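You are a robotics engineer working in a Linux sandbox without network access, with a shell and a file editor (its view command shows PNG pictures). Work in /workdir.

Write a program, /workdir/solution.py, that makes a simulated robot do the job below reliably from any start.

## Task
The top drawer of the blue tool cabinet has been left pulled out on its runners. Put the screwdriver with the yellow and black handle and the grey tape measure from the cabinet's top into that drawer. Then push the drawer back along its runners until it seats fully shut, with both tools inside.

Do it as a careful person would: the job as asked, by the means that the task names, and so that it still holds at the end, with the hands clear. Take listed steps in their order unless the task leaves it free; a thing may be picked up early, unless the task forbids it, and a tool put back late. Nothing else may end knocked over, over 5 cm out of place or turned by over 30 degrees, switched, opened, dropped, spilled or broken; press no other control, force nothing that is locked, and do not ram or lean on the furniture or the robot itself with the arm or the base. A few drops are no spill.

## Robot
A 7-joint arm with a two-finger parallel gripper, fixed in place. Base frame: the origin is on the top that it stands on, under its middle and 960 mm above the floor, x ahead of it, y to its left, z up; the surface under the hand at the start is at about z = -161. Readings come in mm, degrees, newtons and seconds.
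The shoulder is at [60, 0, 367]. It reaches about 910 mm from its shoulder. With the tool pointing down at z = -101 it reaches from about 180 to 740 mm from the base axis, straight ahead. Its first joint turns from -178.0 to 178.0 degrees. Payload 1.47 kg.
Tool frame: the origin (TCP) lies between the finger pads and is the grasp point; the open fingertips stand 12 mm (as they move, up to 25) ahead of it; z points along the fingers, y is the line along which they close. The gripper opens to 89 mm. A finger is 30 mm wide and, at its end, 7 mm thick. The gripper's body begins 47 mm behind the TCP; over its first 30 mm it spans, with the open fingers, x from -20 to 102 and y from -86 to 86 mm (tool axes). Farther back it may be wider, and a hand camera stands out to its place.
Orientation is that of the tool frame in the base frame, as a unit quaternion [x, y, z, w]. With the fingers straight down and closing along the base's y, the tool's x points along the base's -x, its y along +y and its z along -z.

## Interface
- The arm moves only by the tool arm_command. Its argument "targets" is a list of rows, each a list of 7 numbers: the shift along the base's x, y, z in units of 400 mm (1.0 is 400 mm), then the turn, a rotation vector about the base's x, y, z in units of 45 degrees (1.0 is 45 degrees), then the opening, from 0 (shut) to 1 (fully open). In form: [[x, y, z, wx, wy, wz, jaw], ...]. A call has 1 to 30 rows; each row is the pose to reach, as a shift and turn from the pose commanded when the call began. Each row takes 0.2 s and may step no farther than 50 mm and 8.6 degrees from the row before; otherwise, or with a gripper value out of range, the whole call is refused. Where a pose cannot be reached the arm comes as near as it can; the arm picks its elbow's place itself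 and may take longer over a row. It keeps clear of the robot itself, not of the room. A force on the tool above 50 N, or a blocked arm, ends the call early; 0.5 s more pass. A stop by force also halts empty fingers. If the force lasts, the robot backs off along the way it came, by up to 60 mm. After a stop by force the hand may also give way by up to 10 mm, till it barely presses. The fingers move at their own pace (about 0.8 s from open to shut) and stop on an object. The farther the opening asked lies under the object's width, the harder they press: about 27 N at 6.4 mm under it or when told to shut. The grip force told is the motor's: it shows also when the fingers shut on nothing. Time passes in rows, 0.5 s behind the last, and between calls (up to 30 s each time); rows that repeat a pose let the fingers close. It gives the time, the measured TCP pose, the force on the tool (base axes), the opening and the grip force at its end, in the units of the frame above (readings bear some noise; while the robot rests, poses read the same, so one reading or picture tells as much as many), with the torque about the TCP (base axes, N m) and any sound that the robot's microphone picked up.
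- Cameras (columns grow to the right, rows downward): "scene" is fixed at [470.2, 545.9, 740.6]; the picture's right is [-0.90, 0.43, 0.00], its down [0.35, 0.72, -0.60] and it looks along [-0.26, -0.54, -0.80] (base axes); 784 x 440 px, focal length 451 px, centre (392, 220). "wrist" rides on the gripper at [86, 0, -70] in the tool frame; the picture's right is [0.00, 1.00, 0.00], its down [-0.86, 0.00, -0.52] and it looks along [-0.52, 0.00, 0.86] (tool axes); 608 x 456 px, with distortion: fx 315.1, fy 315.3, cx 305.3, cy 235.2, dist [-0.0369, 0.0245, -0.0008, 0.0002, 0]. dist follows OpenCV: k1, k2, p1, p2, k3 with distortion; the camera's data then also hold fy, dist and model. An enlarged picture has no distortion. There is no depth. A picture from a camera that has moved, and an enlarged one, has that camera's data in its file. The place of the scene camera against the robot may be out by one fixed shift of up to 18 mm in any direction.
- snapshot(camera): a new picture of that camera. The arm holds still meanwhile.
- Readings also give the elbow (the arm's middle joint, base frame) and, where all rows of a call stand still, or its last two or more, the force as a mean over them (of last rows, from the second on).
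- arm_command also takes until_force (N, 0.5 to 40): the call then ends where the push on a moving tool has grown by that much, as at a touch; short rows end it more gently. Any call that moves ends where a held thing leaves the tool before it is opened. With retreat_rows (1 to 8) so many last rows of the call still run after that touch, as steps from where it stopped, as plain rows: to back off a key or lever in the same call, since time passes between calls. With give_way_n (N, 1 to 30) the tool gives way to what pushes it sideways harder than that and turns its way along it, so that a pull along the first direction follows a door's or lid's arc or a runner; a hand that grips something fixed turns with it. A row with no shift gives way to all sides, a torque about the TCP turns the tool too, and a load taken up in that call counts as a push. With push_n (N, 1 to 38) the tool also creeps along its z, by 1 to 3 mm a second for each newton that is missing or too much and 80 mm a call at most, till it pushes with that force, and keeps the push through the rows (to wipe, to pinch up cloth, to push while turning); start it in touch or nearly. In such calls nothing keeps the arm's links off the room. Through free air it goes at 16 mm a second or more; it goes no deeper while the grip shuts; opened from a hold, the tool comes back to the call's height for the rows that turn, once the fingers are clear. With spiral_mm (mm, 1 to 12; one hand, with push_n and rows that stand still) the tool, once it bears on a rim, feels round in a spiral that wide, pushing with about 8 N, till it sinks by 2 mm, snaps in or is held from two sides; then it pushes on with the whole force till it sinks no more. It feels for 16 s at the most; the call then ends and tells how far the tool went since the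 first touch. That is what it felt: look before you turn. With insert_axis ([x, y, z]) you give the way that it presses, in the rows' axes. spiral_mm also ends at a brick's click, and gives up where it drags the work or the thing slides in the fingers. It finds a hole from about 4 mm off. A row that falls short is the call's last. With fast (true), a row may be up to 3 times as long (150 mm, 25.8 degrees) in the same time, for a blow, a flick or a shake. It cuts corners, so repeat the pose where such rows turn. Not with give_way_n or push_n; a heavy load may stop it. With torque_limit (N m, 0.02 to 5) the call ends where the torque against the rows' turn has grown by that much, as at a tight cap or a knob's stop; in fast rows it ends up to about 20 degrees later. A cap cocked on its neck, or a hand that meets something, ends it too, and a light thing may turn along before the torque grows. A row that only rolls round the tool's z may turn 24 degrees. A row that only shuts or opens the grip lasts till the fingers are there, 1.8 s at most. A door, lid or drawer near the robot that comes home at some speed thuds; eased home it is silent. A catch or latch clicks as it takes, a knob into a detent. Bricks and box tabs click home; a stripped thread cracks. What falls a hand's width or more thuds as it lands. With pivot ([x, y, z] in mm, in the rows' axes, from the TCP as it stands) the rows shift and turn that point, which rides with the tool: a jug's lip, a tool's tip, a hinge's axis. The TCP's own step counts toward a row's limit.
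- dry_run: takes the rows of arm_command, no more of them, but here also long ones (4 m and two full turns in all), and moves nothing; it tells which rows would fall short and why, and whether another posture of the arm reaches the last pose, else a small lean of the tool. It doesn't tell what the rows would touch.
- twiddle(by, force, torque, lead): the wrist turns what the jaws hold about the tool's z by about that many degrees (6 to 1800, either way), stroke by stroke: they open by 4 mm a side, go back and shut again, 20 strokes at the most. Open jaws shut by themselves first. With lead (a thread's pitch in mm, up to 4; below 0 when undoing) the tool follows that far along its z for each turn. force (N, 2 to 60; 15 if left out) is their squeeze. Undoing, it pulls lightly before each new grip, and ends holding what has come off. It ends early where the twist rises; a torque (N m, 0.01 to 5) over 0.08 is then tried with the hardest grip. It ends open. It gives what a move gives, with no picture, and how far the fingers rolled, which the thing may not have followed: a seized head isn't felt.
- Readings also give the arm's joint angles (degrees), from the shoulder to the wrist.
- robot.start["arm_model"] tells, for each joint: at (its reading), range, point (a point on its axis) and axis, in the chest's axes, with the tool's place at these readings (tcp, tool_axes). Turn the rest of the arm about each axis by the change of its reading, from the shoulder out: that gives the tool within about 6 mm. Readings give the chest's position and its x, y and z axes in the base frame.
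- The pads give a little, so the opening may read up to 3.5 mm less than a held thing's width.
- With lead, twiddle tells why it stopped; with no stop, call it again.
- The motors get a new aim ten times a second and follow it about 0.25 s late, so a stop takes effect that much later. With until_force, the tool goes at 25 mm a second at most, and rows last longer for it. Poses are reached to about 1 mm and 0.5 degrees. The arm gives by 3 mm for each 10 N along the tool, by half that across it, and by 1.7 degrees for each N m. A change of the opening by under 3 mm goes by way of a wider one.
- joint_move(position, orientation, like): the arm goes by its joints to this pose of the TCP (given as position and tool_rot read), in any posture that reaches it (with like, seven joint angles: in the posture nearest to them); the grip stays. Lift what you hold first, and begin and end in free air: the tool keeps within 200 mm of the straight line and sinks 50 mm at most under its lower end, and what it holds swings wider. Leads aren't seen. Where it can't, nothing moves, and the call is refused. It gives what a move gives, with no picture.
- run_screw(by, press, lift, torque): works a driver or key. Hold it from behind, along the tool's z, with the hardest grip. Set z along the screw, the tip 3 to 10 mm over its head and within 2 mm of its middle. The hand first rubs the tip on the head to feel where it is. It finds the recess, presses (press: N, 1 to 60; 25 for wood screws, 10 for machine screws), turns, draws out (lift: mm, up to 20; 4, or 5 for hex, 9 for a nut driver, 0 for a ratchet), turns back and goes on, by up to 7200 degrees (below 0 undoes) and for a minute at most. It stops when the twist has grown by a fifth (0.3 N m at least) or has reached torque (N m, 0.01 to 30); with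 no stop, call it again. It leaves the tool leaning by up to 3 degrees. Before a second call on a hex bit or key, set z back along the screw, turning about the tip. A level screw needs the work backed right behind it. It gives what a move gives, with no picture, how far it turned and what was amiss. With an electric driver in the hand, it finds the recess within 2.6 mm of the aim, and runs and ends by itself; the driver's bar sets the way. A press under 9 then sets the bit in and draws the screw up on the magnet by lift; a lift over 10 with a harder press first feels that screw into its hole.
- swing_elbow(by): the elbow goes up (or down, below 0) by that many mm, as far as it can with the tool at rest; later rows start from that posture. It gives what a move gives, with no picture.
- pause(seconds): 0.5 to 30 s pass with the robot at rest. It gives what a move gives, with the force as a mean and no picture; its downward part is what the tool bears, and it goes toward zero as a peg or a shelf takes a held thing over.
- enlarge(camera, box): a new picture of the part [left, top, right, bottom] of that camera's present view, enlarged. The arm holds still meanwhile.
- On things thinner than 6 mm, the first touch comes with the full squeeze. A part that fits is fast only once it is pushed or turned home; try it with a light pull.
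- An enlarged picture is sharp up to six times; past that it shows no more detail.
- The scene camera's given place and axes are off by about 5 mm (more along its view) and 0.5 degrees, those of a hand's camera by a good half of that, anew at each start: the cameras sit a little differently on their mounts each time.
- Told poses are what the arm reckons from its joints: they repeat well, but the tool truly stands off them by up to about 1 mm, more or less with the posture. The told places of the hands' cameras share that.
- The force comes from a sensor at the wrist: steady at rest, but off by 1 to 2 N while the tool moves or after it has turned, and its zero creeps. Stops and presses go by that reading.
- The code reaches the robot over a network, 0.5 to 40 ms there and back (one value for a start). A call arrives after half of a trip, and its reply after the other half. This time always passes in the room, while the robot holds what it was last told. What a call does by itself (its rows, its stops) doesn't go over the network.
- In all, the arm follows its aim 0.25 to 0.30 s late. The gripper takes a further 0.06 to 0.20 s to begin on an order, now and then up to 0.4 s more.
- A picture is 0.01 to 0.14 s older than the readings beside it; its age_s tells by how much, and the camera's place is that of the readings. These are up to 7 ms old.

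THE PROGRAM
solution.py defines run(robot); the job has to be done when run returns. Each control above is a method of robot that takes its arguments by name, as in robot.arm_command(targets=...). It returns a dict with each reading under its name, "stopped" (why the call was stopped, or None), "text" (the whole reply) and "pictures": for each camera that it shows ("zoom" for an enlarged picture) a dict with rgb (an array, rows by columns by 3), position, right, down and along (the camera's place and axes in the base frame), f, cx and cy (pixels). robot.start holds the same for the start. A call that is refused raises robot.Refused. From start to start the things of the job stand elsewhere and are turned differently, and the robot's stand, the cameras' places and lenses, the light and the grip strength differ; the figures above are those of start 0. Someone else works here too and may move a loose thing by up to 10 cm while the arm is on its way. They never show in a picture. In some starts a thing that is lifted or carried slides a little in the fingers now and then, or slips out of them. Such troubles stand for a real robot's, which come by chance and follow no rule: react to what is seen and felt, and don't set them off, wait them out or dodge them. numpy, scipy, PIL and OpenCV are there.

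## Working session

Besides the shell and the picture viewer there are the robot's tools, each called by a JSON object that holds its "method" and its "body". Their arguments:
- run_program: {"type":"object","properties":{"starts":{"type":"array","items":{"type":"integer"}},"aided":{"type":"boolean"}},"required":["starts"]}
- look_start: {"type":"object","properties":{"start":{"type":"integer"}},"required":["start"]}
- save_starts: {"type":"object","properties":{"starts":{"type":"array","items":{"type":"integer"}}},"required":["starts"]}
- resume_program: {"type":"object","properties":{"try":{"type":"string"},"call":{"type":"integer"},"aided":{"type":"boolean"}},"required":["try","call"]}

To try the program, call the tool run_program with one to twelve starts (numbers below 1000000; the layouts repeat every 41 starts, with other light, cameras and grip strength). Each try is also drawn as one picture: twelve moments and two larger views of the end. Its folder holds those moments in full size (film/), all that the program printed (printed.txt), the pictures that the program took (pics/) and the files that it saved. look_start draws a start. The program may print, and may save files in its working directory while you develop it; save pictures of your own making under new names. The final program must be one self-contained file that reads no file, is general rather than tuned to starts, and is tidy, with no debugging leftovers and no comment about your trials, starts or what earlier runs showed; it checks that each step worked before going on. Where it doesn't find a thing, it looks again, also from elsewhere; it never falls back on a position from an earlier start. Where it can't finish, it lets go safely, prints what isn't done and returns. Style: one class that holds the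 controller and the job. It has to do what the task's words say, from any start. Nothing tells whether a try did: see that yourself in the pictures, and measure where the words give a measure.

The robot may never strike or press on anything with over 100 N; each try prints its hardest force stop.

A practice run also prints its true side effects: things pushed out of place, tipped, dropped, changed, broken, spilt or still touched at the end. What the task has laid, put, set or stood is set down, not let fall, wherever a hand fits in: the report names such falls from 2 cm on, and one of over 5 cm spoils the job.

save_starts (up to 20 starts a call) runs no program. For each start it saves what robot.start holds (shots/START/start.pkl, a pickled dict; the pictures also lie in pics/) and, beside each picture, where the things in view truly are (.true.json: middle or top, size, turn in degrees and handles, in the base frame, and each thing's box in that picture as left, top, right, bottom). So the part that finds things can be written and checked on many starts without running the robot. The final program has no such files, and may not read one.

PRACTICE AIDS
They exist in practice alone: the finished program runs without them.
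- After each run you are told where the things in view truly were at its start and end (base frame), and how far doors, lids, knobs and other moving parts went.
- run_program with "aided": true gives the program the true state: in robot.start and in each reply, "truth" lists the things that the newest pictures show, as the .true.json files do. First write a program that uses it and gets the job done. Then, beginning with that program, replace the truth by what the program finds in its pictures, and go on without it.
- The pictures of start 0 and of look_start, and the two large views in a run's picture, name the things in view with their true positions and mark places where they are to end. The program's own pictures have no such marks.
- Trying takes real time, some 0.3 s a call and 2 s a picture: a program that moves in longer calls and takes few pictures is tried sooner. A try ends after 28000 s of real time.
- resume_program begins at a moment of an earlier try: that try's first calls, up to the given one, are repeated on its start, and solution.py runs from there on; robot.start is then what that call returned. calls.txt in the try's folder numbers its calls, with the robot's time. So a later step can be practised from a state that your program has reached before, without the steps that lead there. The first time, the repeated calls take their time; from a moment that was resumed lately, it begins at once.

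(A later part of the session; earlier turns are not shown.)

```bash
cd /workdir && cat src/2_vision.py
```

```text
# A thing is found by laying a model of its surface over a picture. A model lists, for each
# tone, the patches that should show it, as rows of a point and of a normal as long as the
# patch's area. A view maps each tone from -1 (absent) over 0 (hidden) to 1 (present).

def strip(first, last, normal, width, spacing):
    """Patches along a straight strip."""
    length = np.linalg.norm(np.subtract(last, first))
    count = int(np.ceil(length / spacing))
    return [(*point, *np.multiply(normal, width * length / count))
            for point in np.linspace(first, last, 2 * count + 1)[1::2]]


def rim_sides():
    """The inner edges of the top's rim: a frame in the middle of each, x outward, and its half length."""
    halves = (CABINET_DEPTH / 2 - RIM_WIDTH, CABINET_HALF_WIDTH - RIM_WIDTH)
    return [(frame((-CABINET_DEPTH / 2, 0, 0), 90 * k) @ frame((halves[k % 2], 0, 0)), halves[1 - k % 2])
            for k in range(4)]


def front_model():
    """The blue top edge of the drawer's front and the pull before it, with x = 0 at the front's face."""
    def across(xs, level):
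        return [patch for x in xs for patch in
                strip((x, -DRAWER_HALF_WIDTH, level), (x, DRAWER_HALF_WIDTH, level), UP, 5, 15)]

    return {"blue": across((-2.5, -7.5, -12.5), DRAWER_TOP), "not blue": across((8, 14, 20, 26), PULL_LEVEL + 6)}


def screwdriver_model():
    """Yellow butt, dark grip, yellow collar and bright shaft."""
    model = {"yellow": [], "not yellow": [], "pale": []}
    outline = np.array([(-104, 0), (-103.5, 5), (-103, 10), (-98, 14), (-92, 15), (-86, 15.5), (-80, 15.5),
                        (-65, 16), (-50, 16), (-33, 14), (-26, 12), (-19, 12), (-12, 14), (-5, 14), (0, 11),
                        (0.5, 3), *[(x, 3) for x in range(8, 89, 8)]])
    for first, last in zip(outline, outline[1:]):
        (x, radius), (run, rise) = (first + last) / 2, last - first
        tone = "pale" if x > 1 else "not yellow" if -86 < x < -26 else "yellow"
        weight = radius * np.pi / 8 * (2 if tone == "pale" else 1)
        for angle in np.arange(16) * np.pi / 8:
            way = np.array([np.cos(angle), np.sin(angle)])
            model[tone].append((x, *radius * way, -rise * weight, *run * weight * way))
    return model


def tape_model():
    """A brownish grey arch with a bright button, and on each side a bright disc with a dark middle."""
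    model = {"brown": [], "not brown": [], "silver": []}
    radius, step = CASE_RADIUS + 1, 4.0
    for y in np.arange(-12, 13, step):
        for angle in np.arange(step / 2, np.pi * radius, step) / radius:
            way = np.array([np.cos(angle), 0, np.sin(angle)])
            button = np.hypot((angle - np.radians(50)) * radius, y) < 8
            model["silver" if button else "brown"].append((*(radius * way + (0, y, 0)), *step ** 2 * way))
        for sign in (-1, 1):
            model["brown"] += strip((sign * radius, y, -CASE_RADIUS), (sign * radius, y, 0), (sign, 0, 0), step, step)
        model["brown"] += strip((-radius, y, -CASE_RADIUS), (radius, y, -CASE_RADIUS), -UP, step, step)
    for x, z, (sign, wide, high) in product(np.arange(-32, 33, step), np.arange(-32, 33, step),
                                            ((-1, 21, 13), (1, 13, 23))):
        if np.hypot(x, max(z, 0)) < radius:
            tone = "brown" if np.hypot(x, z) > 27 else "not brown" if abs(x) < wide and abs(z) < high else "silver"
            model[tone].append((x, sign * (CASE_HALF_WIDTH - 1), z, 0, sign * step ** 2, 0))
    return model


# For each tool: its model, its ways of resting, its telling tone, the places along its x that
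# show this tone, and the shifts and the step of turning with which a spot of that tone is tried.
LOOKS = {
    SCREWDRIVER: SimpleNamespace(
        model=screwdriver_model(), rests=[frame((0, 0, HANDLE_RADIUS))],
        tone="yellow", marks=(-13, -94), offsets=range(-10, 11, 5), turn=4),
    TAPE: SimpleNamespace(
        model=tape_model(),
        rests=[frame((0, 0, CASE_RADIUS))] + [frame((0, 0, CASE_HALF_WIDTH), roll=roll) for roll in (-90, 90)],
        tone="brown", marks=(0,), offsets=range(-42, 43, 7), turn=15),
}


def ramp(values, low, high):
    return np.clip(2 * (values - low) / (high - low) - 1, -1, 1).astype(np.float32)


def make_view(picture, hand, gap):
    """A picture freed of its lens and colour cast, with what the robot hides in it."""
    lens = np.array([[picture["f"], 0, picture["cx"]], [0, picture.get("fy", picture["f"]), picture["cy"]], [0, 0, 1]])
    rgb = cv2.undistort(picture["rgb"], lens, np.array(picture.get("dist", np.zeros(5)), float))
    logs = np.log(cv2.GaussianBlur(rgb.astype(np.float32), (0, 0), 1.0) + 6)
    grey = logs.mean(axis=2)
    hue = logs - grey[..., None]
    red, green, blue = np.moveaxis(hue - np.median(hue[grey < np.median(grey)], axis=0), -1, 0)
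    small = cv2.resize(grey * 45, None, fx=0.25, fy=0.25, interpolation=cv2.INTER_AREA).astype(np.uint8)
    contrast = grey - cv2.resize(cv2.medianBlur(small, 29), grey.shape[::-1]) / 45
    view = SimpleNamespace(position=np.array(picture["position"], float), grey=grey,
                           matrix=lens @ [picture[axis] for axis in ("right", "down", "along")],
                           warmth=red - blue)
    view.tones = {"blue": ramp(blue - red, 0.25, 0.55),
                  "yellow": np.min([ramp(green - blue, 0.1, 0.3), ramp(red - green, -0.25, -0.1),
                                    ramp(contrast, -0.3, 0.1)], axis=0),
                  "green": ramp(green - np.maximum(red, blue), 0.1, 0.3),
                  "pale": np.minimum(ramp(contrast, 0.05, 0.45), -ramp(np.abs(red - blue), 0.2, 0.4))}
    view.tones["yellow"][(rgb[..., 0] > 235) & (view.tones["yellow"] < 0)] = 0
    columns, rows = np.meshgrid(np.arange(grey.shape[1]), np.arange(grey.shape[0]))
    view.rays = np.dstack([columns, rows, np.ones_like(rows)]) @ np.linalg.inv(view.matrix).T
    view.clear = ~hidden_by_robot(view, hand, gap)
    return view


def project(view, points):
    """The pixels at which points are seen."""
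    scaled = (points - view.position) @ view.matrix.T
    return scaled[..., :2] / np.maximum(scaled[..., 2:], 1e-3)


def spots(view, level, every=1):
    """Where the pixels' rays meet a level."""
    rays = view.rays[::every, ::every]
    return view.position + rays * (level - view.position[2]) / np.minimum(rays[..., 2:], -1e-3)


def sample(view, image, points):
    """An image's values where points are seen; 0 outside the picture."""
    pixels = np.clip(project(view, points) + 1.5, 0, np.add(image.shape[::-1], 1)).astype(int)
    return np.pad(image, 1)[pixels[..., 1], pixels[..., 0]]


def hidden_by_robot(view, hand, gap):
    """The pixels that the stand and the hand cover."""
    stand = np.any([distances(spots(view, level, 4), STAND).min(axis=-1) < 4
                    for level in np.arange(min(0, view.position[2] - 1), view.position[2], 14)], axis=0)
    mask = cv2.resize(stand.astype(np.uint8), view.grey.shape[::-1], interpolation=cv2.INTER_NEAREST)
    if np.linalg.norm(view.position - apply(hand, CAMERA_IN_TOOL)) < 40:
        tip = fingertip(gap)
        for side in (-1, 1):
            pad = list(product((-16, 16), (side * (gap / 2 - 1), side * (gap / 2 + 9)), (tip + 1, tip - 35)))
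            links = list(product((-20, 20), (side * (gap / 2 + 8), side * (gap / 2 + 32)), (tip - 50, -75)))
            for part in (pad, pad[1::2] + links):
                outline = cv2.convexHull(project(view, apply(hand, part)).astype(np.int32))
                cv2.fillConvexPoly(mask, outline, 1)
    return mask > 0


def agreement(view, tones, model, poses):
    """For each pose, the area of the model that the picture bears out, and the most there could be."""
    poses = np.array(poses)
    turns, found, possible = poses[:, :3, :3].transpose(0, 2, 1), 0.0, 1e-6
    for tone, patches in model.items():
        patches = np.array(patches)
        points = patches[:, :3] @ turns + poses[:, None, :3, 3]
        sight = view.position - points
        shown = np.maximum((patches[:, 3:] @ turns * sight).sum(axis=-1), 0) / np.linalg.norm(sight, axis=-1)
        values = sample(view, tones[tone.split()[-1]], points)
        if tone.startswith("not"):
            found -= (shown * np.maximum(values, 0)).sum(axis=1)
        else:
            found += (shown * values).sum(axis=1)
            possible += shown.sum(axis=1)
    return found, possible


def best_match(view, tones, model, poses):
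    """The pose that fits best, with the share of the model that fits."""
    parts = [agreement(view, tones, model, poses[k:k + 500]) for k in range(0, len(poses), 500)]
    found, possible = np.concatenate(parts, axis=1)
    best = np.argmax(found)
    return SimpleNamespace(pose=poses[best], area=found[best], score=found[best] / possible[best])


def polish(view, tones, model, pose):
    """Shift and turn a pose on its level, in ever finer steps, until it fits best."""
    for step in (4, 4, 4, 2, 2, 2, 2, 1, 1, 1, 0.5, 0.5):
        centred = shifted(pose, -pose[:3, 3])
        poses = [frame(pose[:3, 3] + (step * x, step * y, 0), step * yaw) @ centred
                 for x, y, yaw in product((0, -1, 1), repeat=3)]
        match = best_match(view, tones, model, poses)
        pose = match.pose
    return match


def find_rim(view):
    """The cabinet's rough pose, but for half a turn: where its rim best surrounds the robot's stand."""
    model = {"blue": [patch for side, half in rim_sides() for patch in
                      strip(*apply(side, [(RIM_WIDTH / 2, y, RIM_HEIGHT) for y in (-half, half)]), UP, RIM_WIDTH, 35)]}
    shifts = np.array([frame((x, y, 0)) for x, y in product(range(60, 405, 12), range(-288, 289, 12))])
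    poses = np.concatenate([frame(yaw=yaw) @ shifts for yaw in range(0, 180, 3)])
    thick = cv2.dilate(view.tones["blue"], np.ones((5, 5))) * view.clear
    return best_match(view, {"blue": thick}, model, poses).pose


def fit_rim(view, cabinet):
    """The cabinet's pose fitted to the edge between its top and its rim, or None if too little shows."""
    blue = cv2.erode(view.tones["blue"], np.ones((3, 3))) * view.clear
    for span in (60, 25, 20):
        offsets, rows = np.arange(-span, span, 0.5), []
        for side, half in rim_sides():
            camera = apply(np.linalg.inv(cabinet @ side), view.position)
            level = RIM_HEIGHT if camera[0] > 0 else 0.0
            for y in np.arange(15 - half, half - 15, 8):
                profile = sample(view, blue, apply(cabinet @ side, [(x, y, level) for x in offsets]))
                rise = np.convolve(profile, [1] * 8 + [-1] * 8, "same") / 16
                if rise.max() > 0.55:
                    offset, normal, point = offsets[rise.argmax()], side[:3, 0], apply(side, (0, y, 0))
                    rows.append((*normal[:2], np.radians(np.cross(point, normal)[2]), camera[0] / camera[2], offset))
        # The unknowns: shift, turn and, held near zero, an error in the camera's height.
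        rows = np.array(rows + [(0, 0, 0, 1, 0)])
        misfit = np.zeros(len(rows))
        for _ in range(15):
            weighted = rows / (1 + (misfit[:, None] / 2) ** 2) ** 0.25
            change = np.linalg.lstsq(weighted[:, :4], weighted[:, 4], rcond=None)[0]
            misfit = rows[:, :4] @ change - rows[:, 4]
        cabinet = cabinet @ frame((*change[:2], 0), change[2])
    support = np.abs(rows[np.abs(misfit) < 4, :2]).sum(axis=0)
    return cabinet if support.min() >= 10 and support.sum() >= 40 else None


def find_front(view, cabinet):
    """How far the drawer stands out of a cabinet."""
    tones = {"blue": view.tones["blue"] * view.clear}
    match = best_match(view, tones, front_model(), [cabinet @ frame((x, 0, 0)) for x in range(100, 450)])
    match.extension = np.linalg.norm(match.pose[:3, 3] - cabinet[:3, 3])
    return match


def surface(view, cabinet, extension, level):
    """What a view shows of the cabinet's top (level 0) or of the drawer's floor."""
    inverse = np.linalg.inv(cabinet)

    def passes(height, low, high):
        points = apply(inverse, spots(view, min(height, view.position[2] - 1)))[..., :2]
        return view.clear & np.all((points > low) & (points < high), axis=-1)

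    if level == 0:
        high = np.array([-RIM_WIDTH, CABINET_HALF_WIDTH - RIM_WIDTH])
        low = np.array([RIM_WIDTH - CABINET_DEPTH, -high[1]])
        own, inner = (passes(0, low + margin, high - margin) for margin in (0, 18))
        clear, dark = view.clear, passes(0, low, high + (50, 0))
    else:
        low, high = np.array([-200, -DRAWER_HALF_WIDTH]), np.array([FULL_EXTENSION, DRAWER_HALF_WIDTH])
        corner = np.array([extension - FRONT_THICKNESS, DRAWER_HALF_WIDTH])
        own, inner = (passes(RIM_HEIGHT, (margin, -np.inf), np.inf) & passes(DRAWER_TOP - 40, low, corner)
                      & passes(DRAWER_TOP, (margin, low[1]), corner - margin) for margin in (0, 10))
        clear = dark = own
    if own.sum() < 2000:
        return None
    warmth = cv2.GaussianBlur(view.warmth, (0, 0), 1.0) - np.median(view.warmth[own])
    trust = dark * (ramp(np.exp(view.grey), 16, 36) + 1) / 2
    trust *= cv2.GaussianBlur(np.maximum(view.tones["yellow"], 0) * dark, (0, 0), 9) < 0.03
    brown = np.min([ramp(warmth, 0.025, 0.075), -ramp(warmth, 0.25, 0.35), -ramp(np.exp(view.grey), 180, 220), trust],
                   axis=0)
    silver = np.minimum(np.maximum(view.tones["pale"], -0.3), -brown)
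    tones = {tone: image * clear for tone, image in {**view.tones, "brown": brown, "silver": silver}.items()}
    return SimpleNamespace(view=view, cabinet=cabinet, level=level, low=low, high=high,
                           own=own, inner=inner, tones=tones)


def plan_view(ground, image, height):
    """An image of a surface as seen from straight above, and the points of its cells."""
    xs, ys = (np.arange(low + CELL / 2, high, CELL) for low, high in zip(ground.low, ground.high))
    points = apply(ground.cabinet, np.dstack([*np.meshgrid(xs, ys), np.full((len(ys), len(xs)), ground.level + height)]))
    return sample(ground.view, image, points), points


def find_tool(ground, name, guess=None):
    """The best match of a tool on a surface, or None."""
    looks, view, matches = LOOKS[name], ground.view, []
    sparse = {tone: np.array(patches)[::5] for tone, patches in looks.model.items()}
    plan, points = plan_view(ground, np.maximum(ground.tones[looks.tone], 0), looks.rests[0][2, 3])
    plan = cv2.GaussianBlur(plan.astype(np.float32), (0, 0), 2.5)
    peaks = np.argwhere((plan == cv2.dilate(plan, np.ones((13, 13)))) & (plan > 0.15))
    turns = np.array([frame(yaw=yaw) for yaw in range(0, 360, looks.turn)])
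    for row, column in sorted(peaks, key=lambda peak: -plan[tuple(peak)])[:4]:
        spot = (*points[row, column, :2], ground.level)
        for rest, mark in product(looks.rests, looks.marks):
            poses = np.concatenate([frame(np.add(spot, (x, y, 0))) @ turns @ rest @ frame((-mark, 0, 0))
                                    for x, y in product(looks.offsets, repeat=2)])
            matches.append(best_match(view, ground.tones, sparse, poses))
    poses = [match.pose for match in sorted(matches, key=lambda match: -match.area)[:4]]
    if guess is not None:
        poses.append(guess)
    matches = [polish(view, ground.tones, looks.model, pose) for pose in poses]
    return max(matches, key=lambda match: match.area, default=None)


def find_clutter(ground):
    """A surface's cells that show well, and in them the heights of coloured and of thin black things."""
    view = ground.view
    steepness = -view.rays[..., 2] / np.linalg.norm(view.rays, axis=-1)
    usable = cv2.erode((ground.inner & (steepness > 0.55)).astype(np.uint8), np.ones((9, 9))) > 0
    shade = np.exp(view.grey)
    kinds = [(((view.tones["blue"] > -0.5) | (view.tones["green"] > 0.5)) & (shade > 35), BULKY)]
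    if ground.level == DRAWER_FLOOR:
        around = cv2.medianBlur(np.clip(shade, 0, 255).astype(np.uint8), 17)
        kinds.append((shade < 0.92 * around - 2.5, FLAT))
    heights = 0
    for mask, height in kinds:
        _, labels, stats, _ = cv2.connectedComponentsWithStats((mask & usable).astype(np.uint8))
        mask = ((labels > 0) & (stats[labels, cv2.CC_STAT_AREA] >= 30)).astype(np.uint8)
        heights = np.maximum(heights, height * plan_view(ground, cv2.dilate(mask, np.ones((3, 3))), height / 2)[0])
    shown = cv2.erode((usable & (steepness > 0.8)).astype(np.uint8), np.ones((21, 21))) > 0
    return plan_view(ground, shown, 0)[0] & plan_view(ground, shown, BULKY)[0], heights


def clutter_obstacles(ground, heights, height):
    """A box round each patch of one height in a surface's map of heights."""
    mask = cv2.morphologyEx((heights == height).astype(np.uint8), cv2.MORPH_CLOSE, np.ones((5, 5)))
    boxes = []
    for contour in cv2.findContours(mask, cv2.RETR_EXTERNAL, cv2.CHAIN_APPROX_SIMPLE)[0]:
        middle, size, yaw = cv2.minAreaRect(contour)
        pose = ground.cabinet @ frame((*ground.low + np.add(middle, 0.5) * CELL, ground.level), yaw)
        half = np.multiply(size, CELL / 2)
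        boxes.append(prism(pose, (*-half, 0), (*half, height), margin=6 if height == BULKY else 2))
    return boxes
```

```bash
cd /workdir && cat src/3_class.py
```

```text
class DrawerJob:
    """The controller and the job."""

    def __init__(self, robot):
        self.robot = robot
        self.reading = robot.start
        self.opening = FULL_GAP   # the gap that the fingers were last told to take
        self.cabinet = None       # pose of the cabinet's frame
        self.extension = None     # how far the drawer stands out
        self.tools = {}           # name -> pose, for the tools that have been seen
        self.hints = {}           # name -> where to look first for a tool that is missing
        self.glimpses = []        # (name, pose) of the matches that were too faint to believe
        self.fallen = set()       # the tools that slipped and have not been set down since
        self.misses = []          # hand poses at which a grasp failed
        self.heights = {}         # level -> map of the other loose things on that surface
        self.clutter = {}         # (level, height) -> those things as obstacles

    # ---------------------------------------------------------------- moving

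    @property
    def hand(self):
        pose = frame(self.reading["position"])
        pose[:3, :3] = Rotation.from_quat(self.reading["tool_rot"]).as_matrix()
        return pose

    @property
    def gap(self):
        return self.reading["finger_gap"]

    def rows(self, poses, openings):
        """Command rows for poses, with turns that run on evenly past half a turn."""
        start, last, rows = self.hand, np.zeros(3), []
        for pose, opening in zip(poses, openings):
            turn = turn_between(start, pose)
            other = turn * (1 - 360 / max(np.linalg.norm(turn), 1e-6))
            last = min(turn, other, key=lambda option: np.linalg.norm(option - last))
            row = [*(pose[:3, 3] - start[:3, 3]) / 400, *last / 45, min(opening / FULL_GAP, 1.0)]
            rows.append([float(value) for value in row])
        return rows

    def move(self, path, step=35.0, **options):
        """Go through the poses of a path; False if the arm stopped or fell short."""
        poses = subdivide([self.hand, *path], step, 7.0)
        while poses:
            part, poses = poses[:22], poses[22:]
            rows = self.rows(part, [self.opening] * len(part))
            self.reading = self.robot.arm_command(targets=rows, **options)
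            distance, angle = apart(self.hand, part[-1])
            if self.reading["stopped"] or distance > 6 or angle > 3:
                return False
        return True

    def follow(self, path):
        """Take the empty hand along a route, feeling its way where that ends inside the drawer."""
        goal = path[-1]
        if goal[2, 3] > 0 or apart(self.hand, goal)[0] < 1:
            return self.move(path, step=45)
        above = shifted(goal, (min(20, self.hand[2, 3]) - goal[2, 3]) * UP)
        return self.move([*path[:-1], above], step=45) and self.move([goal], step=5, until_force=5)

    def set_fingers(self, opening):
        self.opening = opening
        self.reading = self.robot.arm_command(targets=self.rows([self.hand], [opening]))

    def reachable(self, legs):
        """Whether the arm can follow legs, given as (path, opening), from where it stands."""
        poses = [pose for path, _ in legs for pose in path]
        openings = [opening for path, opening in legs for _ in path]
        keep = np.unique(np.linspace(0, len(poses) - 1, 30).round().astype(int))
        rows = self.rows([poses[k] for k in keep], [openings[k] for k in keep])
        try:
            reply = self.robot.dry_run(targets=rows)
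        except self.robot.Refused:
            return False
        return not str(reply.get("would fall short")).startswith("row")

    def jump(self, pose):
        """Go to a pose in free air by the joints, into the plain elbow-up posture."""
        like = [heading(outward(pose)), 0.0, 0.0, 130.0, 0.0, 50.0, -twist(pose)]
        try:
            self.reading = self.robot.joint_move(
                position=pose[:3, 3].tolist(), like=like,
                orientation=Rotation.from_matrix(pose[:3, :3]).as_quat().tolist())
        except self.robot.Refused:
            return False
        return not self.reading["stopped"]

    def routes(self, goal, opening):
        """Paths for the empty hand that keep clear of everything, the most direct first."""
        start, obstacles = self.hand, self.obstacles() + self.floors()
        for level, radius in ((100, 0), (150, 250), (200, 300), (-200, 0)):
            first, last = (self.raised(pose, level, radius) for pose in (start, goal))
            path = [start, *arc(first, last), goal]
            spare = min(0.0, self.room([start], opening, obstacles)) - 1
            if self.room(subdivide(path, 20, 10), opening, obstacles) >= spare:
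                yield [pose for before, pose in zip(path, path[1:]) if max(apart(before, pose)) > 0.1] or [goal]

    @staticmethod
    def raised(pose, level, radius):
        """The pose brought up to a level and out to a distance from the arm's first axis."""
        out = max(0.0, radius - np.hypot(*(pose[:2, 3] - SHOULDER[:2])))
        return shifted(pose, out * outward(pose) + max(0.0, level - pose[2, 3]) * UP)

    def travel(self, goal):
        """Take the empty hand to a pose in free air and open it there; False if no way leads there."""
        for path in self.routes(goal, self.opening):
            if self.reachable([(path, self.opening)]):
                if not self.move(path, step=45):
                    return False
                if self.opening < FULL_GAP:
                    self.set_fingers(FULL_GAP)
                return True
        return False

    # ------------------------------------------------------------- obstacles

    def obstacles(self, without=None, heights=(BULKY, FLAT)):
        """The cabinet's edges, the drawer's walls and the loose things."""
        cabinet, out = self.cabinet, self.extension
        back, side, inner = -CABINET_DEPTH, CABINET_HALF_WIDTH, DRAWER_HALF_WIDTH
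        table = [
            prism(cabinet, (back, -side, -32), (0, side, -14), margin=12),
            prism(cabinet, (-RIM_WIDTH, -side, 0), (0, side, RIM_HEIGHT), margin=2),
            prism(cabinet, (back, -side, 0), (back + RIM_WIDTH, side, RIM_HEIGHT), margin=2),
            prism(cabinet, (out - FRONT_THICKNESS, -side, -300), (out, side, DRAWER_TOP), margin=10),
            prism(cabinet, (out, -inner, PULL_LEVEL - 10), (out + PULL_DEPTH, inner, PULL_LEVEL + 8)),
        ]
        for sign in (-1, 1):
            table.append(prism(cabinet, (back, sign * side, 0), (0, sign * (side - RIM_WIDTH), RIM_HEIGHT), margin=2))
            table.append(prism(cabinet, (back, sign * inner, -300), (out, sign * (inner + 10), DRAWER_TOP), margin=10))
        for name, pose in self.tools.items():
            if name != without:
                table += self.tool_obstacles(name, pose)
        return table + [box for (_, height), boxes in self.clutter.items() if height in heights for box in boxes]

    def floors(self):
        """The cabinet's top and the drawer's floor as obstacles."""
        back, side, inner = -CABINET_DEPTH, CABINET_HALF_WIDTH, DRAWER_HALF_WIDTH
        return [prism(self.cabinet, (back, -side, -32), (0, side, 0), margin=10),
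                prism(self.cabinet, (back, -inner, -300), (self.extension, inner, DRAWER_FLOOR), margin=10)]

    @staticmethod
    def tool_obstacles(name, pose):
        level = frame(pose[:3, 3], heading(pose[:3, 0]))
        if name == SCREWDRIVER:
            return [prism(level, (-88, 0, -15), (-14, 0, 16), 17, margin=6),
                    prism(level, (0, 0, -15), (100, 0, 4), 4, margin=6)]
        half = np.abs(level[:3, :3].T @ pose[:3, :3]) @ [36, CASE_HALF_WIDTH, 34]
        return [prism(level, -half, half, margin=6)]

    @staticmethod
    def room(poses, opening, obstacles):
        """The least room that the hand and the wrist behind it have at the given poses."""
        wrists = [frame(wrist_centre(pose)) for pose in poses]
        return min(clearance(poses, hand_spheres(opening), STAND + obstacles),
                   clearance(wrists, np.array([[0, 0, 0, 55.0]]), obstacles))

    def in_cabinet(self, pose):
        return (np.linalg.inv(self.cabinet) @ pose)[:3, 3]

    def in_sight(self, camera):
        """The levels of the surfaces that a camera at a point has a fair view of."""
        x, _, z = self.in_cabinet(frame(camera))
        return [level for level, fair in ((0.0, z > 50), (DRAWER_FLOOR, x > 10)) if fair]

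    def sees(self, hand, level):
        return level in self.in_sight(apply(hand, CAMERA_IN_TOOL))

    @staticmethod
    def surface_under(pose):
        return DRAWER_FLOOR if pose[2, 3] < DRAWER_TOP else 0.0

    # -------------------------------------------------------------- planning

    @staticmethod
    def grips(name, pose):
        """Ways to take a tool.

        Each has a point, a line to close along, how far past the point the fingertips should
        and must reach, and whether the tool can be carried so.
        """
        def grip(x, line, width, spare, bite, least, cost, firm=True):
            return SimpleNamespace(point=(x, 0, 0), line=line, width=width, spare=spare, bite=bite, least=least,
                                   cost=cost, firm=firm)

        if name == SCREWDRIVER:
            across = np.cross(UP, pose[:3, 0])
            return ([grip(x, across, 31, 28, 13, 4, abs(x + 42) / 30) for x in (-42, -55, -28, -68, -15)]
                    + [grip(-85, across, 31, 28, 13, 4, 2.0, False)]
                    + [grip(x, across, 6, 28, 13, 4, 1 + x / 60, False) for x in (20, 40, 60, 80)])
        if lies_flat(pose):
            return [grip(0, apply(frame(yaw=skew), pose[:3, axis]), width + abs(skew) / 4, 17 - abs(skew) / 4,
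                         13, -5, cost + abs(skew) / 8)
                    for axis, width, cost in ((0, 72, 2.5), (2, 70, 2.0)) for skew in (0, -16, 16)]
        # An upright case is held so shallowly that, should it slip, it leaves the fingers and isn't dragged.
        return [grip(0, pose[:3, 1], 32, 30, 4, -10, 0.0), grip(0, pose[:3, 0], 72, 17, 13, 4, 3.0)]

    def grasps(self, name, pose, firm=True):
        """The hand poses that take a tool without touching anything else, the best first."""
        obstacles, floor, found = self.obstacles(without=name), self.surface_under(pose), []
        grips = [grip for grip in self.grips(name, pose) if grip.firm or not firm]
        steepest = 36 if firm else 60
        for grip, flip, pitch, roll in product(grips, (-90, 90), range(-steepest, steepest + 1, 12),
                                               range(-12, 13, 6)):
            opening = grip.width + grip.spare
            centre, yaw = apply(pose, grip.point), heading(grip.line) + flip
            deepest = frame(centre, yaw, roll=180 + roll) @ frame(pitch=pitch)
            deepest = deepest @ frame((0, 0, grip.bite - fingertip(grip.width)))
            lowest = min(apply(deepest, (x, y * (gap / 2 + 7), fingertip(gap)))[2] for gap in (opening, grip.width)
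                         for x in (-FINGER_HALF_WIDTH, FINGER_HALF_WIDTH) for y in (-1, 1))
            for tips in (3, 10):
                back = max(0.0, (floor + tips - lowest) / -deepest[2, 2])
                hand = deepest @ frame((0, 0, -back))
                hover = hand @ frame((0, 0, -HOVER))
                effort = max(strain(hand), strain(hover))
                if grip.bite - back < grip.least or effort > 1.3 or not self.sees(hover, floor):
                    break
                room = self.room([blend(hand, hover, share) for share in (0, 0.3, 0.6, 1)], opening, obstacles)
                if room >= 0:
                    # Closing rolls the tool into line with the pads.
                    rolled = frame(centre, yaw, roll=roll) @ np.linalg.inv(frame(centre, yaw)) @ pose
                    cost = (grip.cost + (pitch / 24) ** 2 + (roll / 9) ** 2 + 3 * effort ** 2 + tips / 5
                            + 2 * max(0.0, 1 - room / 14) + sum(max(apart(hand, miss)) < 15 for miss in self.misses))
                    found.append(SimpleNamespace(hand=hand, hover=hover, opening=opening, width=grip.width,
                                                 cost=cost, held=np.linalg.inv(hand) @ rolled, pose=pose))
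                    break
        return sorted(found, key=lambda grasp: grasp.cost)

    def places(self, name, grasp):
        """Hand poses that set a held tool down in the drawer, the best first."""
        pose, spheres = grasp.pose, tool_spheres(name)
        obstacles, flat = self.obstacles(name, [BULKY]), self.clutter.get((DRAWER_FLOOR, FLAT))
        rest = pose.copy()
        rest[:3, 3] = (0, 0, pose[2, 3] - self.surface_under(pose))
        rest = frame(yaw=-heading(pose[:3, 0])) @ rest
        middle = (self.extension - FRONT_THICKNESS) / 2
        yaws = (90, -90, 70, -70, 110, -110, 0, 180, heading(pose[:3, 0]) - heading(self.cabinet[:3, 0]))
        release, found = min(grasp.width + 16, FULL_GAP), []
        for x, y, yaw in product(middle + np.arange(-30, 31, 15), np.arange(-240, 241, 20), yaws):
            tool = self.cabinet @ frame((x, y, DRAWER_FLOOR), yaw) @ rest
            hand = tool @ np.linalg.inv(grasp.held)
            above = shifted(hand, 200 * UP)
            effort = max(strain(hand), strain(above))
            if effort > 1.1:
                continue
            room = clearance([shifted(tool, up * UP) for up in (0, 100, 150)], spheres, STAND + obstacles)
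            if room < 0:
                continue
            room = min(room, self.room([blend(hand, above, share) for share in np.linspace(0, 1, 7)],
                                       release, obstacles))
            if room >= 0:
                distance, angle = apart(grasp.hand, hand)
                cost = 3 * effort ** 2 + 4 * max(0.0, 1 - room / 25) ** 2 + distance / 600 + angle / 300
                if flat:
                    spare = min(clearance([tool], spheres, flat), clearance([hand], hand_spheres(release), flat))
                    cost += 3 * np.clip(1 - spare / 12, 0, 1.5) ** 2
                found.append(SimpleNamespace(hand=hand, release=release, cost=cost))
        return sorted(found, key=lambda place: place.cost)

    def carries(self, name, grasp, place):
        """Paths that bring a held tool from its grasp to over its place, the lowest first."""
        start, obstacles = grasp.hand, self.obstacles(name, [BULKY])
        spheres, floor = tool_spheres(name), self.surface_under(grasp.pose)
        ways = (outward(start), grasp.pose[:3, 0], -grasp.pose[:3, 0], self.cabinet[:3, 0])
        slides = [np.zeros(3)] + [length * way for length in (40, 90, 140) for way in ways]
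        spare = min(0.0, clearance([grasp.pose], spheres, STAND + obstacles)) - 1
        for level, slide, radius in product(sorted({floor + LIFT, LIFT, 90, 125}), slides, (0, 260)):
            lifted = [shifted(start, 10 * UP), shifted(start, 10 * UP + slide)] if slide.any() else []
            first = self.raised(shifted(start, slide), start[2, 3] - floor + level, radius)
            last = shifted(place.hand, (level - DRAWER_FLOOR) * UP)
            path = [*lifted, *arc(first, last)]
            poses = subdivide([start, *path], 20, 8)
            if (max(strain(pose) for pose in poses) < 1.3
                    and clearance([pose @ grasp.held for pose in poses], spheres, STAND + obstacles) >= spare
                    and self.room(poses, grasp.width, obstacles) >= 0):
                yield path

    def approaches(self, grasps):
        """The grasps that the arm can get to, each with the way there."""
        for grasp in grasps:
            for path in self.routes(grasp.hover, grasp.opening):
                if self.reachable([([*path, grasp.hand], grasp.opening)]):
                    yield grasp, path
                    break

    def plan_transfer(self, name):
        """A grasp, a place in the drawer and the ways to and between them."""
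        for grasp, approach in self.approaches(self.grasps(name, self.tools[name])[:25]):
            for place in self.places(name, grasp)[:12:3]:
                for carry in islice(self.carries(name, grasp, place), 3):
                    if self.reachable([([*approach, grasp.hand], grasp.opening),
                                       ([*carry, place.hand], grasp.width)]):
                        return SimpleNamespace(act=self.put, approach=approach, grasp=grasp, carry=carry, place=place)
        return None

    def shifts(self, name):
        """Level shifts that bring a tool to where it can be taken well, the best first."""
        pose, spheres = self.tools[name], tool_spheres(name)
        obstacles, found = STAND + self.obstacles(name, [BULKY]), []
        spare = min(0.0, clearance([pose], spheres, obstacles)) - 1
        for turn in range(0, 360, 30):
            for length in (25, 50, 90, 130, 180):
                shift = apply(frame(yaw=heading(pose[:3, 0]) + turn), (length, 0, 0))
                path = subdivide([pose, shifted(pose, shift)], 10, 10)
                if clearance(path, spheres, obstacles) < spare:
                    break
                if clearance(path[-1:], spheres, obstacles) >= 0 and (grasps := self.grasps(name, path[-1])):
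                    found.append((grasps[0].cost + length / 80, shift))
        return [shift for _, shift in sorted(found, key=lambda option: option[0])]

    def nudges(self, name, shift):
        """Poses of the closed hand on top of a tool, leaning the way of a shift, each with its stroke."""
        pose, obstacles = self.tools[name], self.obstacles(without=name)
        way, found = shift / np.linalg.norm(shift), []
        if name == SCREWDRIVER:
            # The handle rolls, and a longer stroke across it would run off it.
            touch = apply(pose, (-55, 0, 0)) + HANDLE_RADIUS * UP - 6 * way
            stroke = shift * 26 / max(26, np.linalg.norm(np.cross(shift, pose[:3, 0])))
        elif lies_flat(pose):
            touch, stroke = pose[:3, 3] + CASE_HALF_WIDTH * UP, shift
        else:
            return []
        tip = list(product((-FINGER_HALF_WIDTH, FINGER_HALF_WIDTH), (-7, 7), [fingertip(0)]))
        for lean, yaw in product((0, 12, 24, 36), (0, 90, 180, 270)):
            hand = frame(yaw=heading(way), pitch=lean) @ frame(yaw=yaw, roll=180)
            corners = apply(hand, tip)
            hand = shifted(hand, touch - corners[corners[:, 2] < corners[:, 2].min() + 1].mean(axis=0))
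            hover = hand @ frame((0, 0, -HOVER))
            effort = max(strain(hand), strain(hover))
            if (effort <= 1.3 and self.sees(hover, self.surface_under(pose))
                    and self.room([hand, *subdivide([hand, hover], 20, 10)], 0, obstacles) >= 0):
                found.append(SimpleNamespace(hand=hand, hover=hover, opening=0, width=0, stroke=stroke,
                                             cost=lean / 12 + 3 * effort ** 2))
        return sorted(found, key=lambda nudge: nudge.cost)

    def glides(self, name, grasp, approach, shift):
        """Whether the hand can go on from a grasp by a level shift, and draw back there."""
        end = shifted(grasp.hand, shift)
        path = subdivide([grasp.hand, end, end @ frame((0, 0, -HOVER))], 20, 10)
        return (self.room(path, grasp.opening, self.obstacles(without=name)) >= 0
                and self.reachable([([*approach, grasp.hand], grasp.opening), (path, grasp.width)]))

    def plan_shift(self, name):
        """A way to slide or nudge a tool that cannot be taken well to where it can."""
        shifts = self.shifts(name)[:10]
        for grasp, approach in self.approaches(self.grasps(name, self.tools[name], firm=False)[:25] if shifts else []):
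            for shift in shifts:
                if self.glides(name, grasp, approach, shift):
                    return SimpleNamespace(act=self.slide, approach=approach, grasp=grasp, shift=shift)
        for shift in shifts:
            for nudge, approach in self.approaches(self.nudges(name, shift)):
                if self.glides(name, nudge, approach, nudge.stroke):
                    return SimpleNamespace(act=self.nudge, approach=approach, grasp=nudge, shift=nudge.stroke)
        return None
```

```bash
cd /workdir && cat src/4_sight.py
```

```text
    # ---------------------------------------------------------------- seeing

    def take_view(self, camera="wrist"):
        return make_view(self.robot.snapshot(camera=camera)["pictures"][camera], self.hand, self.gap)

    def locate(self):
        """Find the cabinet roughly from afar, then exactly from above its drawer."""
        views = [make_view(self.reading["pictures"][camera], self.hand, self.gap) for camera in ("scene", "wrist")]
        for azimuth in (0, 60, -60, -120, 0):
            rim = find_rim(views[0])
            ends = (rim, rim @ frame((-CABINET_DEPTH, 0, 0), 180))
            self.cabinet = max(ends, key=lambda end: sum(find_front(view, end).area for view in views))
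            if self.jump(self.overlook()):
                view = self.take_view()
                self.cabinet = fit_rim(view, self.cabinet)
                if self.cabinet is not None and self.measure_drawer(view):
                    self.look(view)
                    return True
            self.jump(hand_down(apply(frame(yaw=azimuth), (420, 0, 330)), azimuth))
            views = [self.take_view("wrist"), self.take_view("scene")]
        return False

    def measure_drawer(self, view):
        """Note how far the drawer stands out; False if the view doesn't show it."""
        front = find_front(view, self.cabinet)
        if front.score > FAINT:
            self.extension = front.extension
        return front.score > FAINT

    def look(self, view=None):
        """Bring up to date what the hand's camera shows; gives the names of the tools that it shows."""
        view, seen = view or self.take_view(), []
        grounds = {level: ground for level in self.in_sight(view.position)
                   if (ground := surface(view, self.cabinet, self.extension, level))}
        for level, ground in grounds.items():
            shown, heights = find_clutter(ground)
            self.heights[level] = np.where(shown, heights, np.maximum(heights, self.heights.get(level, 0)))
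            for height in (BULKY, FLAT):
                self.clutter[level, height] = clutter_obstacles(ground, self.heights[level], height)
        for name in LOOKS:
            known = self.tools.get(name)
            home = None if known is None else grounds.get(self.surface_under(known))
            matches = [find_tool(ground, name, known if ground is home else None) for ground in grounds.values()]
            best = max(filter(None, matches), key=lambda match: match.score, default=None)
            if best and self.believes(name, best):
                self.tools[name] = best.pose
                seen.append(name)
            elif best and best.score >= FAINT:
                self.hints[name] = best.pose
                self.glimpses.append((name, best.pose))
            elif home and sample(view, home.own, apply(known, tool_spheres(name)[:, :3])).all():
                self.forget(name)
        return seen

    def believes(self, name, match):
        """Whether a match is clear, or faint but borne out by several earlier views."""
        if match.score >= SURE:
            return True
        if match.score < FAINT or name in self.tools and apart(self.tools[name], match.pose)[0] > 15:
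            return False
        return sum(other == name and apart(pose, match.pose)[0] < 15 for other, pose in self.glimpses) >= 3

    def forget(self, name, near=None):
        known = self.tools.pop(name, None)
        self.hints[name] = known if near is None else near

    def overlook(self, out=125):
        """The hand pose from which its camera sees the open drawer and the top's front."""
        return hand_down(apply(self.cabinet, (out, 0, 300)), heading(self.cabinet[:3, 0]))

    def vantage(self, point, height, turn):
        """A hand pose from which its camera sees a point."""
        spot = frame(point)
        pose = self.raised(shifted(spot, 30 * outward(spot)), max(point[2] + height, 120), 280)
        return hand_down(pose[:3, 3], heading(outward(pose)) + turn)

    def vantages(self, name):
        """Hand poses to look for a tool from: round any hint at its place, then all over the cabinet."""
        side = 1.0 if self.in_cabinet(np.eye(4))[1] < 0 else -1.0
        general = [self.vantage(apply(self.cabinet, (x, y * side, 0)), height, turn * side) for x, y, height, turn in (
            (-170, 200, 260, 0), (-340, 220, 220, 30), (-60, -230, 240, 0), (-120, 60, 190, -40),
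            (-330, -260, 220, 0), (-200, 260, 150, -60))]
        general += [hand_down(apply(self.cabinet, (x, y, level)), heading(self.cabinet[:3, 0]))
                    for x, y, level in ((125, 0, 300), (170, -150, 130), (170, 150, 130))]
        for pose in general:
            if (hint := self.hints.pop(name, None)) is not None:
                yield from (self.vantage(hint[:3, 3], 190, turn) for turn in (0, 60, -60))
                self.hints.pop(name, None)
            yield pose

    def search(self, name):
        """Look for a tool until its place is known; False if it shows nowhere."""
        for pose in self.vantages(name):
            if name in self.tools:
                break
            if self.travel(pose):
                self.look()
        return name in self.tools

    def inside(self, name):
        return name in self.tools and self.surface_under(self.tools[name]) == DRAWER_FLOOR

    def stowed(self, name):
        return self.inside(name) and name not in self.fallen
```

```bash
cd /workdir && cat src/5_job.py; cat src/9_trace.py; cat tr.sh
```

```text
    # --------------------------------------------------------------- the job

    def holds(self, grasp):
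        return max(2.0, grasp.width - 10) < self.gap < grasp.width + 9

    def still_there(self, name):
        """Look again; True if the tool shows where it was thought to be."""
        expected = self.tools[name]
        if name not in self.look():
            self.forget(name, self.hints.get(name, expected))
            return False
        return apart(self.tools[name], expected)[0] < 12

    def between_fingers(self, name):
        """Whether the tool that the open fingers have come down on lies as expected."""
        pose = self.tools[name]
        ground = surface(self.take_view(), self.cabinet, self.extension, self.surface_under(pose))
        if ground is None:
            return True
        match = polish(ground.view, ground.tones, LOOKS[name].model, pose)
        return match.score > -0.1 and apart(match.pose, pose)[0] < 16

    def pick(self, name, plan):
        """Take the tool; True if it is then held."""
        grasp = plan.grasp
        self.opening = grasp.opening
        if not self.follow(plan.approach):
            return False
        self.move([grasp.hand], step=5, until_force=5)
        if apart(self.hand, grasp.hand)[0] < 5 and self.between_fingers(name):
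            self.set_fingers(0)
            if self.holds(grasp):
                return True
            self.set_fingers(grasp.opening)
        print(f"The {name} is not between the fingers; looking again.")
        self.misses.append(grasp.hand)
        self.move([grasp.hover], step=20)
        self.still_there(name)
        return False

    def lower(self, pose):
        """Lower the held tool until it touches; gives how far above a pose that was."""
        if self.hand[2, 3] < pose[2, 3] + 20 or self.move([shifted(pose, 20 * UP)], step=5, until_force=4):
            self.move([shifted(pose, -12 * UP)], step=2.5, until_force=4)
        return self.hand[2, 3] - pose[2, 3]

    def release(self, opening):
        """Open the fingers and rise out of the way."""
        self.set_fingers(opening)
        if self.hand[2, 3] < 100:
            self.move([shifted(self.hand, 50 * UP)], step=5, until_force=6)
            self.move([self.raised(self.hand, 90, 0)], step=25)

    def set_down(self, name, grasp, place):
        """Lower the held tool onto its place or, if that is taken, onto another; True if it then rests."""
        height = self.lower(place.hand)
        if height > 16 and self.holds(grasp):
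            other = next((other for other in self.places(name, grasp) if apart(other.hand, place.hand)[0] > 90), place)
            above = [shifted(spot.hand, (LIFT - DRAWER_FLOOR) * UP) for spot in (place, other)]
            height = self.lower(other.hand) if self.move(arc(*above), step=25) else np.inf
        return height < 45

    def put(self, name, plan):
        """Take the tool, carry it to its place in the drawer and set it down there."""
        if not self.pick(name, plan):
            return
        grasp, place = plan.grasp, plan.place
        step = 30 if plan.carry[-1][2, 3] > 0 else 10
        rests = (self.move(plan.carry[:1], step=step / 2) and self.move(plan.carry[1:], step=step)
                 and self.holds(grasp) and self.set_down(name, grasp, place))
        if not rests and self.holds(grasp):
            print(f"The way is blocked; setting the {name} back.")
            ends = [self.raised(pose, plan.carry[-1][2, 3], 0) for pose in (self.hand, grasp.hand)]
            self.move(arc(*ends), step=10)
            self.lower(shifted(self.hand, (grasp.hand[2, 3] - self.hand[2, 3]) * UP))
        if self.holds(grasp):
            self.fallen.discard(name)
            self.tools[name] = self.hand @ grasp.held
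            self.release(place.release)
            self.still_there(name)
        else:
            print(f"The {name} slipped out of the fingers; looking for it.")
            self.fallen.add(name)
            self.forget(name, shifted(self.hand, -self.hand[2, 3] * UP))
            self.release(place.release)

    def slide(self, name, plan):
        """Take the tool, slide it along its surface and let go of it there."""
        if not self.pick(name, plan):
            return
        grasp = plan.grasp
        self.move([shifted(self.hand, plan.shift)], step=10, until_force=8)
        self.tools[name] = shifted(grasp.pose, self.hand[:3, 3] - grasp.hand[:3, 3])
        self.set_fingers(grasp.opening)
        self.move([self.hand @ frame((0, 0, -HOVER))], step=20)
        self.still_there(name)

    def nudge(self, name, plan):
        """Press lightly on the tool with the closed fingertips and draw it along."""
        pose, self.opening = plan.grasp.hand, 0
        if not self.follow(plan.approach):
            return
        self.move([pose @ frame((0, 0, 8))], step=4, until_force=3)
        if self.reading["stopped"] and apart(self.hand, pose)[0] < 12:
            self.move([shifted(self.hand, plan.shift)], step=4, push_n=5)
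        else:
            print(f"The {name} is not under the fingertips; looking again.")
        self.move([self.hand @ frame((0, 0, -HOVER))], step=10)
        self.review()

    def stow(self, name):
        """Lay a tool into the drawer, as far as there is a way to."""
        confirmed = False
        for _ in range(20):
            if not self.search(name) or self.stowed(name):
                return
            plan = self.plan_transfer(name) or self.plan_shift(name)
            if plan is None:
                return
            if confirmed:
                plan.act(name, plan)
                confirmed = False
            else:
                self.opening = plan.grasp.opening
                self.follow(plan.approach)
                confirmed = self.still_there(name)

    def review(self):
        """Check the drawer and what lies in it, and straighten the arm if its elbow has wandered."""
        for pose in (self.overlook(), self.overlook(230)):
            if self.travel(pose) and abs(self.reading["joint angles"][2]) > 45:
                self.jump(pose)
            view = self.take_view()
            if self.measure_drawer(view):
                break
        seen = self.look(view)
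        for name in LOOKS:
            if self.inside(name) and name not in seen:
                self.forget(name)
                self.search(name)

    def push_line(self):
        """The way to the open drawer's pull, and the hand's poses before it and just past its shut place."""
        along = heading(self.cabinet[:3, 0])
        touch, lines = PULL_DEPTH + FINGER_HALF_WIDTH, []
        for y in np.arange(-240, 241, 30):
            first, last = (hand_down(apply(self.cabinet, (x, y, PULL_LEVEL + 2)), along)
                           for x in (self.extension + touch + 25, touch - 25))
            room = clearance(subdivide([first, last], 20, 10), hand_spheres(0), STAND)
            if room >= 0:
                effort = max(strain(first), strain(shifted(first, 150 * UP)), strain(last))
                lines.append((abs(y) / 200 + 3 * effort ** 2 + max(0.0, 1 - room / 20), first, last))
        for _, first, last in sorted(lines, key=lambda line: line[0]):
            above = shifted(first, 130 * UP)
            for path in self.routes(above, 0):
                if self.reachable([([*path, *subdivide([above, first, last], 80, 30)], 0)]):
                    return path, first, last
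        return None

    def shut(self):
        """Push the drawer home with the closed fingers; True if it then sits at its stop."""
        line = self.push_line()
        if line is None:
            return False
        path, first, last = line
        self.opening, way = 0, self.cabinet[:3, 0]
        seated = False
        if self.follow(path) and self.move([first], step=5, until_force=5):
            if self.move([shifted(last, 50 * way)], step=5, until_force=SEATING_FORCE):
                self.move([last], step=2.5, until_force=SEATING_FORCE - 5)
            left = self.in_cabinet(self.hand)[0] - PULL_DEPTH - FINGER_HALF_WIDTH
            seated = bool(self.reading["stopped"]) and left < 8
            self.move([shifted(self.hand, 35 * way)], step=15)
        self.move([self.raised(self.hand, 170, 0)])
        return seated

    def work(self):
        """Do the job; gives what is not done, or None."""
        if not self.locate():
            return "the cabinet with its open drawer was not found"
        for name in LOOKS:
            self.search(name)
        for name in [*LOOKS] * 3:
            if not self.stowed(name):
                self.stow(name)
                self.review()
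        missing = [name for name in LOOKS if not self.inside(name)]
        if missing:
            return f"the {' and the '.join(missing)} could not be put into the drawer, which is left open"
        if not self.shut():
            return "the drawer did not seat"
        if self.fallen:
            return f"the {' and the '.join(self.fallen)} fell into the drawer and could not be laid down again"
        return None

    def run(self):
        try:
            undone = self.work()
        except self.robot.Refused as refusal:
            undone = f"the robot refused a command ({refusal})"
            if self.opening == 0 and self.gap > 2:
                self.lower(shifted(self.hand, (DRAWER_FLOOR + 30 - self.hand[2, 3]) * UP))
                self.release(min(self.gap + 16, FULL_GAP))
        print(f"Not done: {undone}." if undone else "Both tools are in the drawer and it is shut.")


def run(robot):
    DrawerJob(robot).run()


import pickle as _pickle
def _log(*a):
    with open('trace.txt', 'a') as f: print(*a, file=f)
_print = print
def print(*a, **k):
    _print(*a, **k)
    if not k: _log("#", *a)
_JOB = []
class _Trace:
    def __init__(self, robot):
        self._r = robot; self.start = robot.start; self.Refused = robot.Refused; self.shots = []
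    def __getattr__(self, name):
        def call(**kw):
            r = getattr(self._r, name)(**kw)
            if name == "dry_run":
                if r.get("would fall short"): _log("   . dry", len(kw["targets"]), str(r.get("would fall short"))[:120])
            elif name in ("arm_command", "joint_move"):
                extra = [x for x in r["text"].split("\n") if x.startswith("heard")]
                _log("   .", name[:3], len(kw.get("targets", [])), r["time"], r["position"], "F", r["force"], "gap", r["finger_gap"], [round(q) for q in r["joint angles"]], (r["stopped"] or "")[:60], *extra)
            elif name == "snapshot":
                J = _JOB[0]
                _log("   . snapshot", len(self.shots))
                self.shots.append(dict(pic=r["pictures"][kw["camera"]], hand=J.hand, gap=J.gap, t=J.reading["time"], cabinet=J.cabinet, ext=J.extension, tools=dict(J.tools), clutter=dict(J.clutter), truth=r.get("truth")))
                _pickle.dump(self.shots, open("shots.pkl", "wb"))
            return r
        return call
_find = find_tool
def find_tool(ground, name, guess=None):
    m = _find(ground, name, guess)
    if m and m.score > 0.1: _log("      ", name[:5], int(ground.level), "%.2f" % m.score, m.pose[:3, 3].round(), round(heading(m.pose[:3, 0])))
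    return m
_polish_job = DrawerJob.between_fingers
def _between(self, name):
    global polish
    keep = polish
    def spy(*a):
        m = keep(*a); _log("       between", name, "%.2f" % m.score, np.round(apart(m.pose, a[3]), 1)); return m
    polish = spy
    try: return _polish_job(self, name)
    finally: polish = keep
DrawerJob.between_fingers = _between
def _timed(f):
    import time
    def g(self, name):
        t = time.process_time(); r = f(self, name)
        _log("     plan", f.__name__, name, "%.1fs" % (time.process_time() - t), None if r is None else ("cost %.1f" % r.grasp.cost, r.act.__name__, self.in_cabinet(r.place.hand).round() if hasattr(r, "place") else r.shift.round()))
        return r
    return g
DrawerJob.plan_transfer = _timed(DrawerJob.plan_transfer); DrawerJob.plan_shift = _timed(DrawerJob.plan_shift)
def run(robot):
    J = DrawerJob(_Trace(robot)); _JOB[:] = [J]
    J.run()
    _log("cabinet", J.cabinet[:2, 3].round(1), round(heading(J.cabinet[:3, 0]), 1), J.extension)
# short trace: plans, prints, stops
grep -E "^#|plan|between|stopped|heard" runs/$1/trace.txt | sed -E 's/\[-?[0-9]+(, -?[0-9]+){6}\] //; s/stopped in row [0-9]+: //; s/ the command.*heard/ heard/; s/changed by as much.*heard/changed heard/' | cut -c1-150
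```

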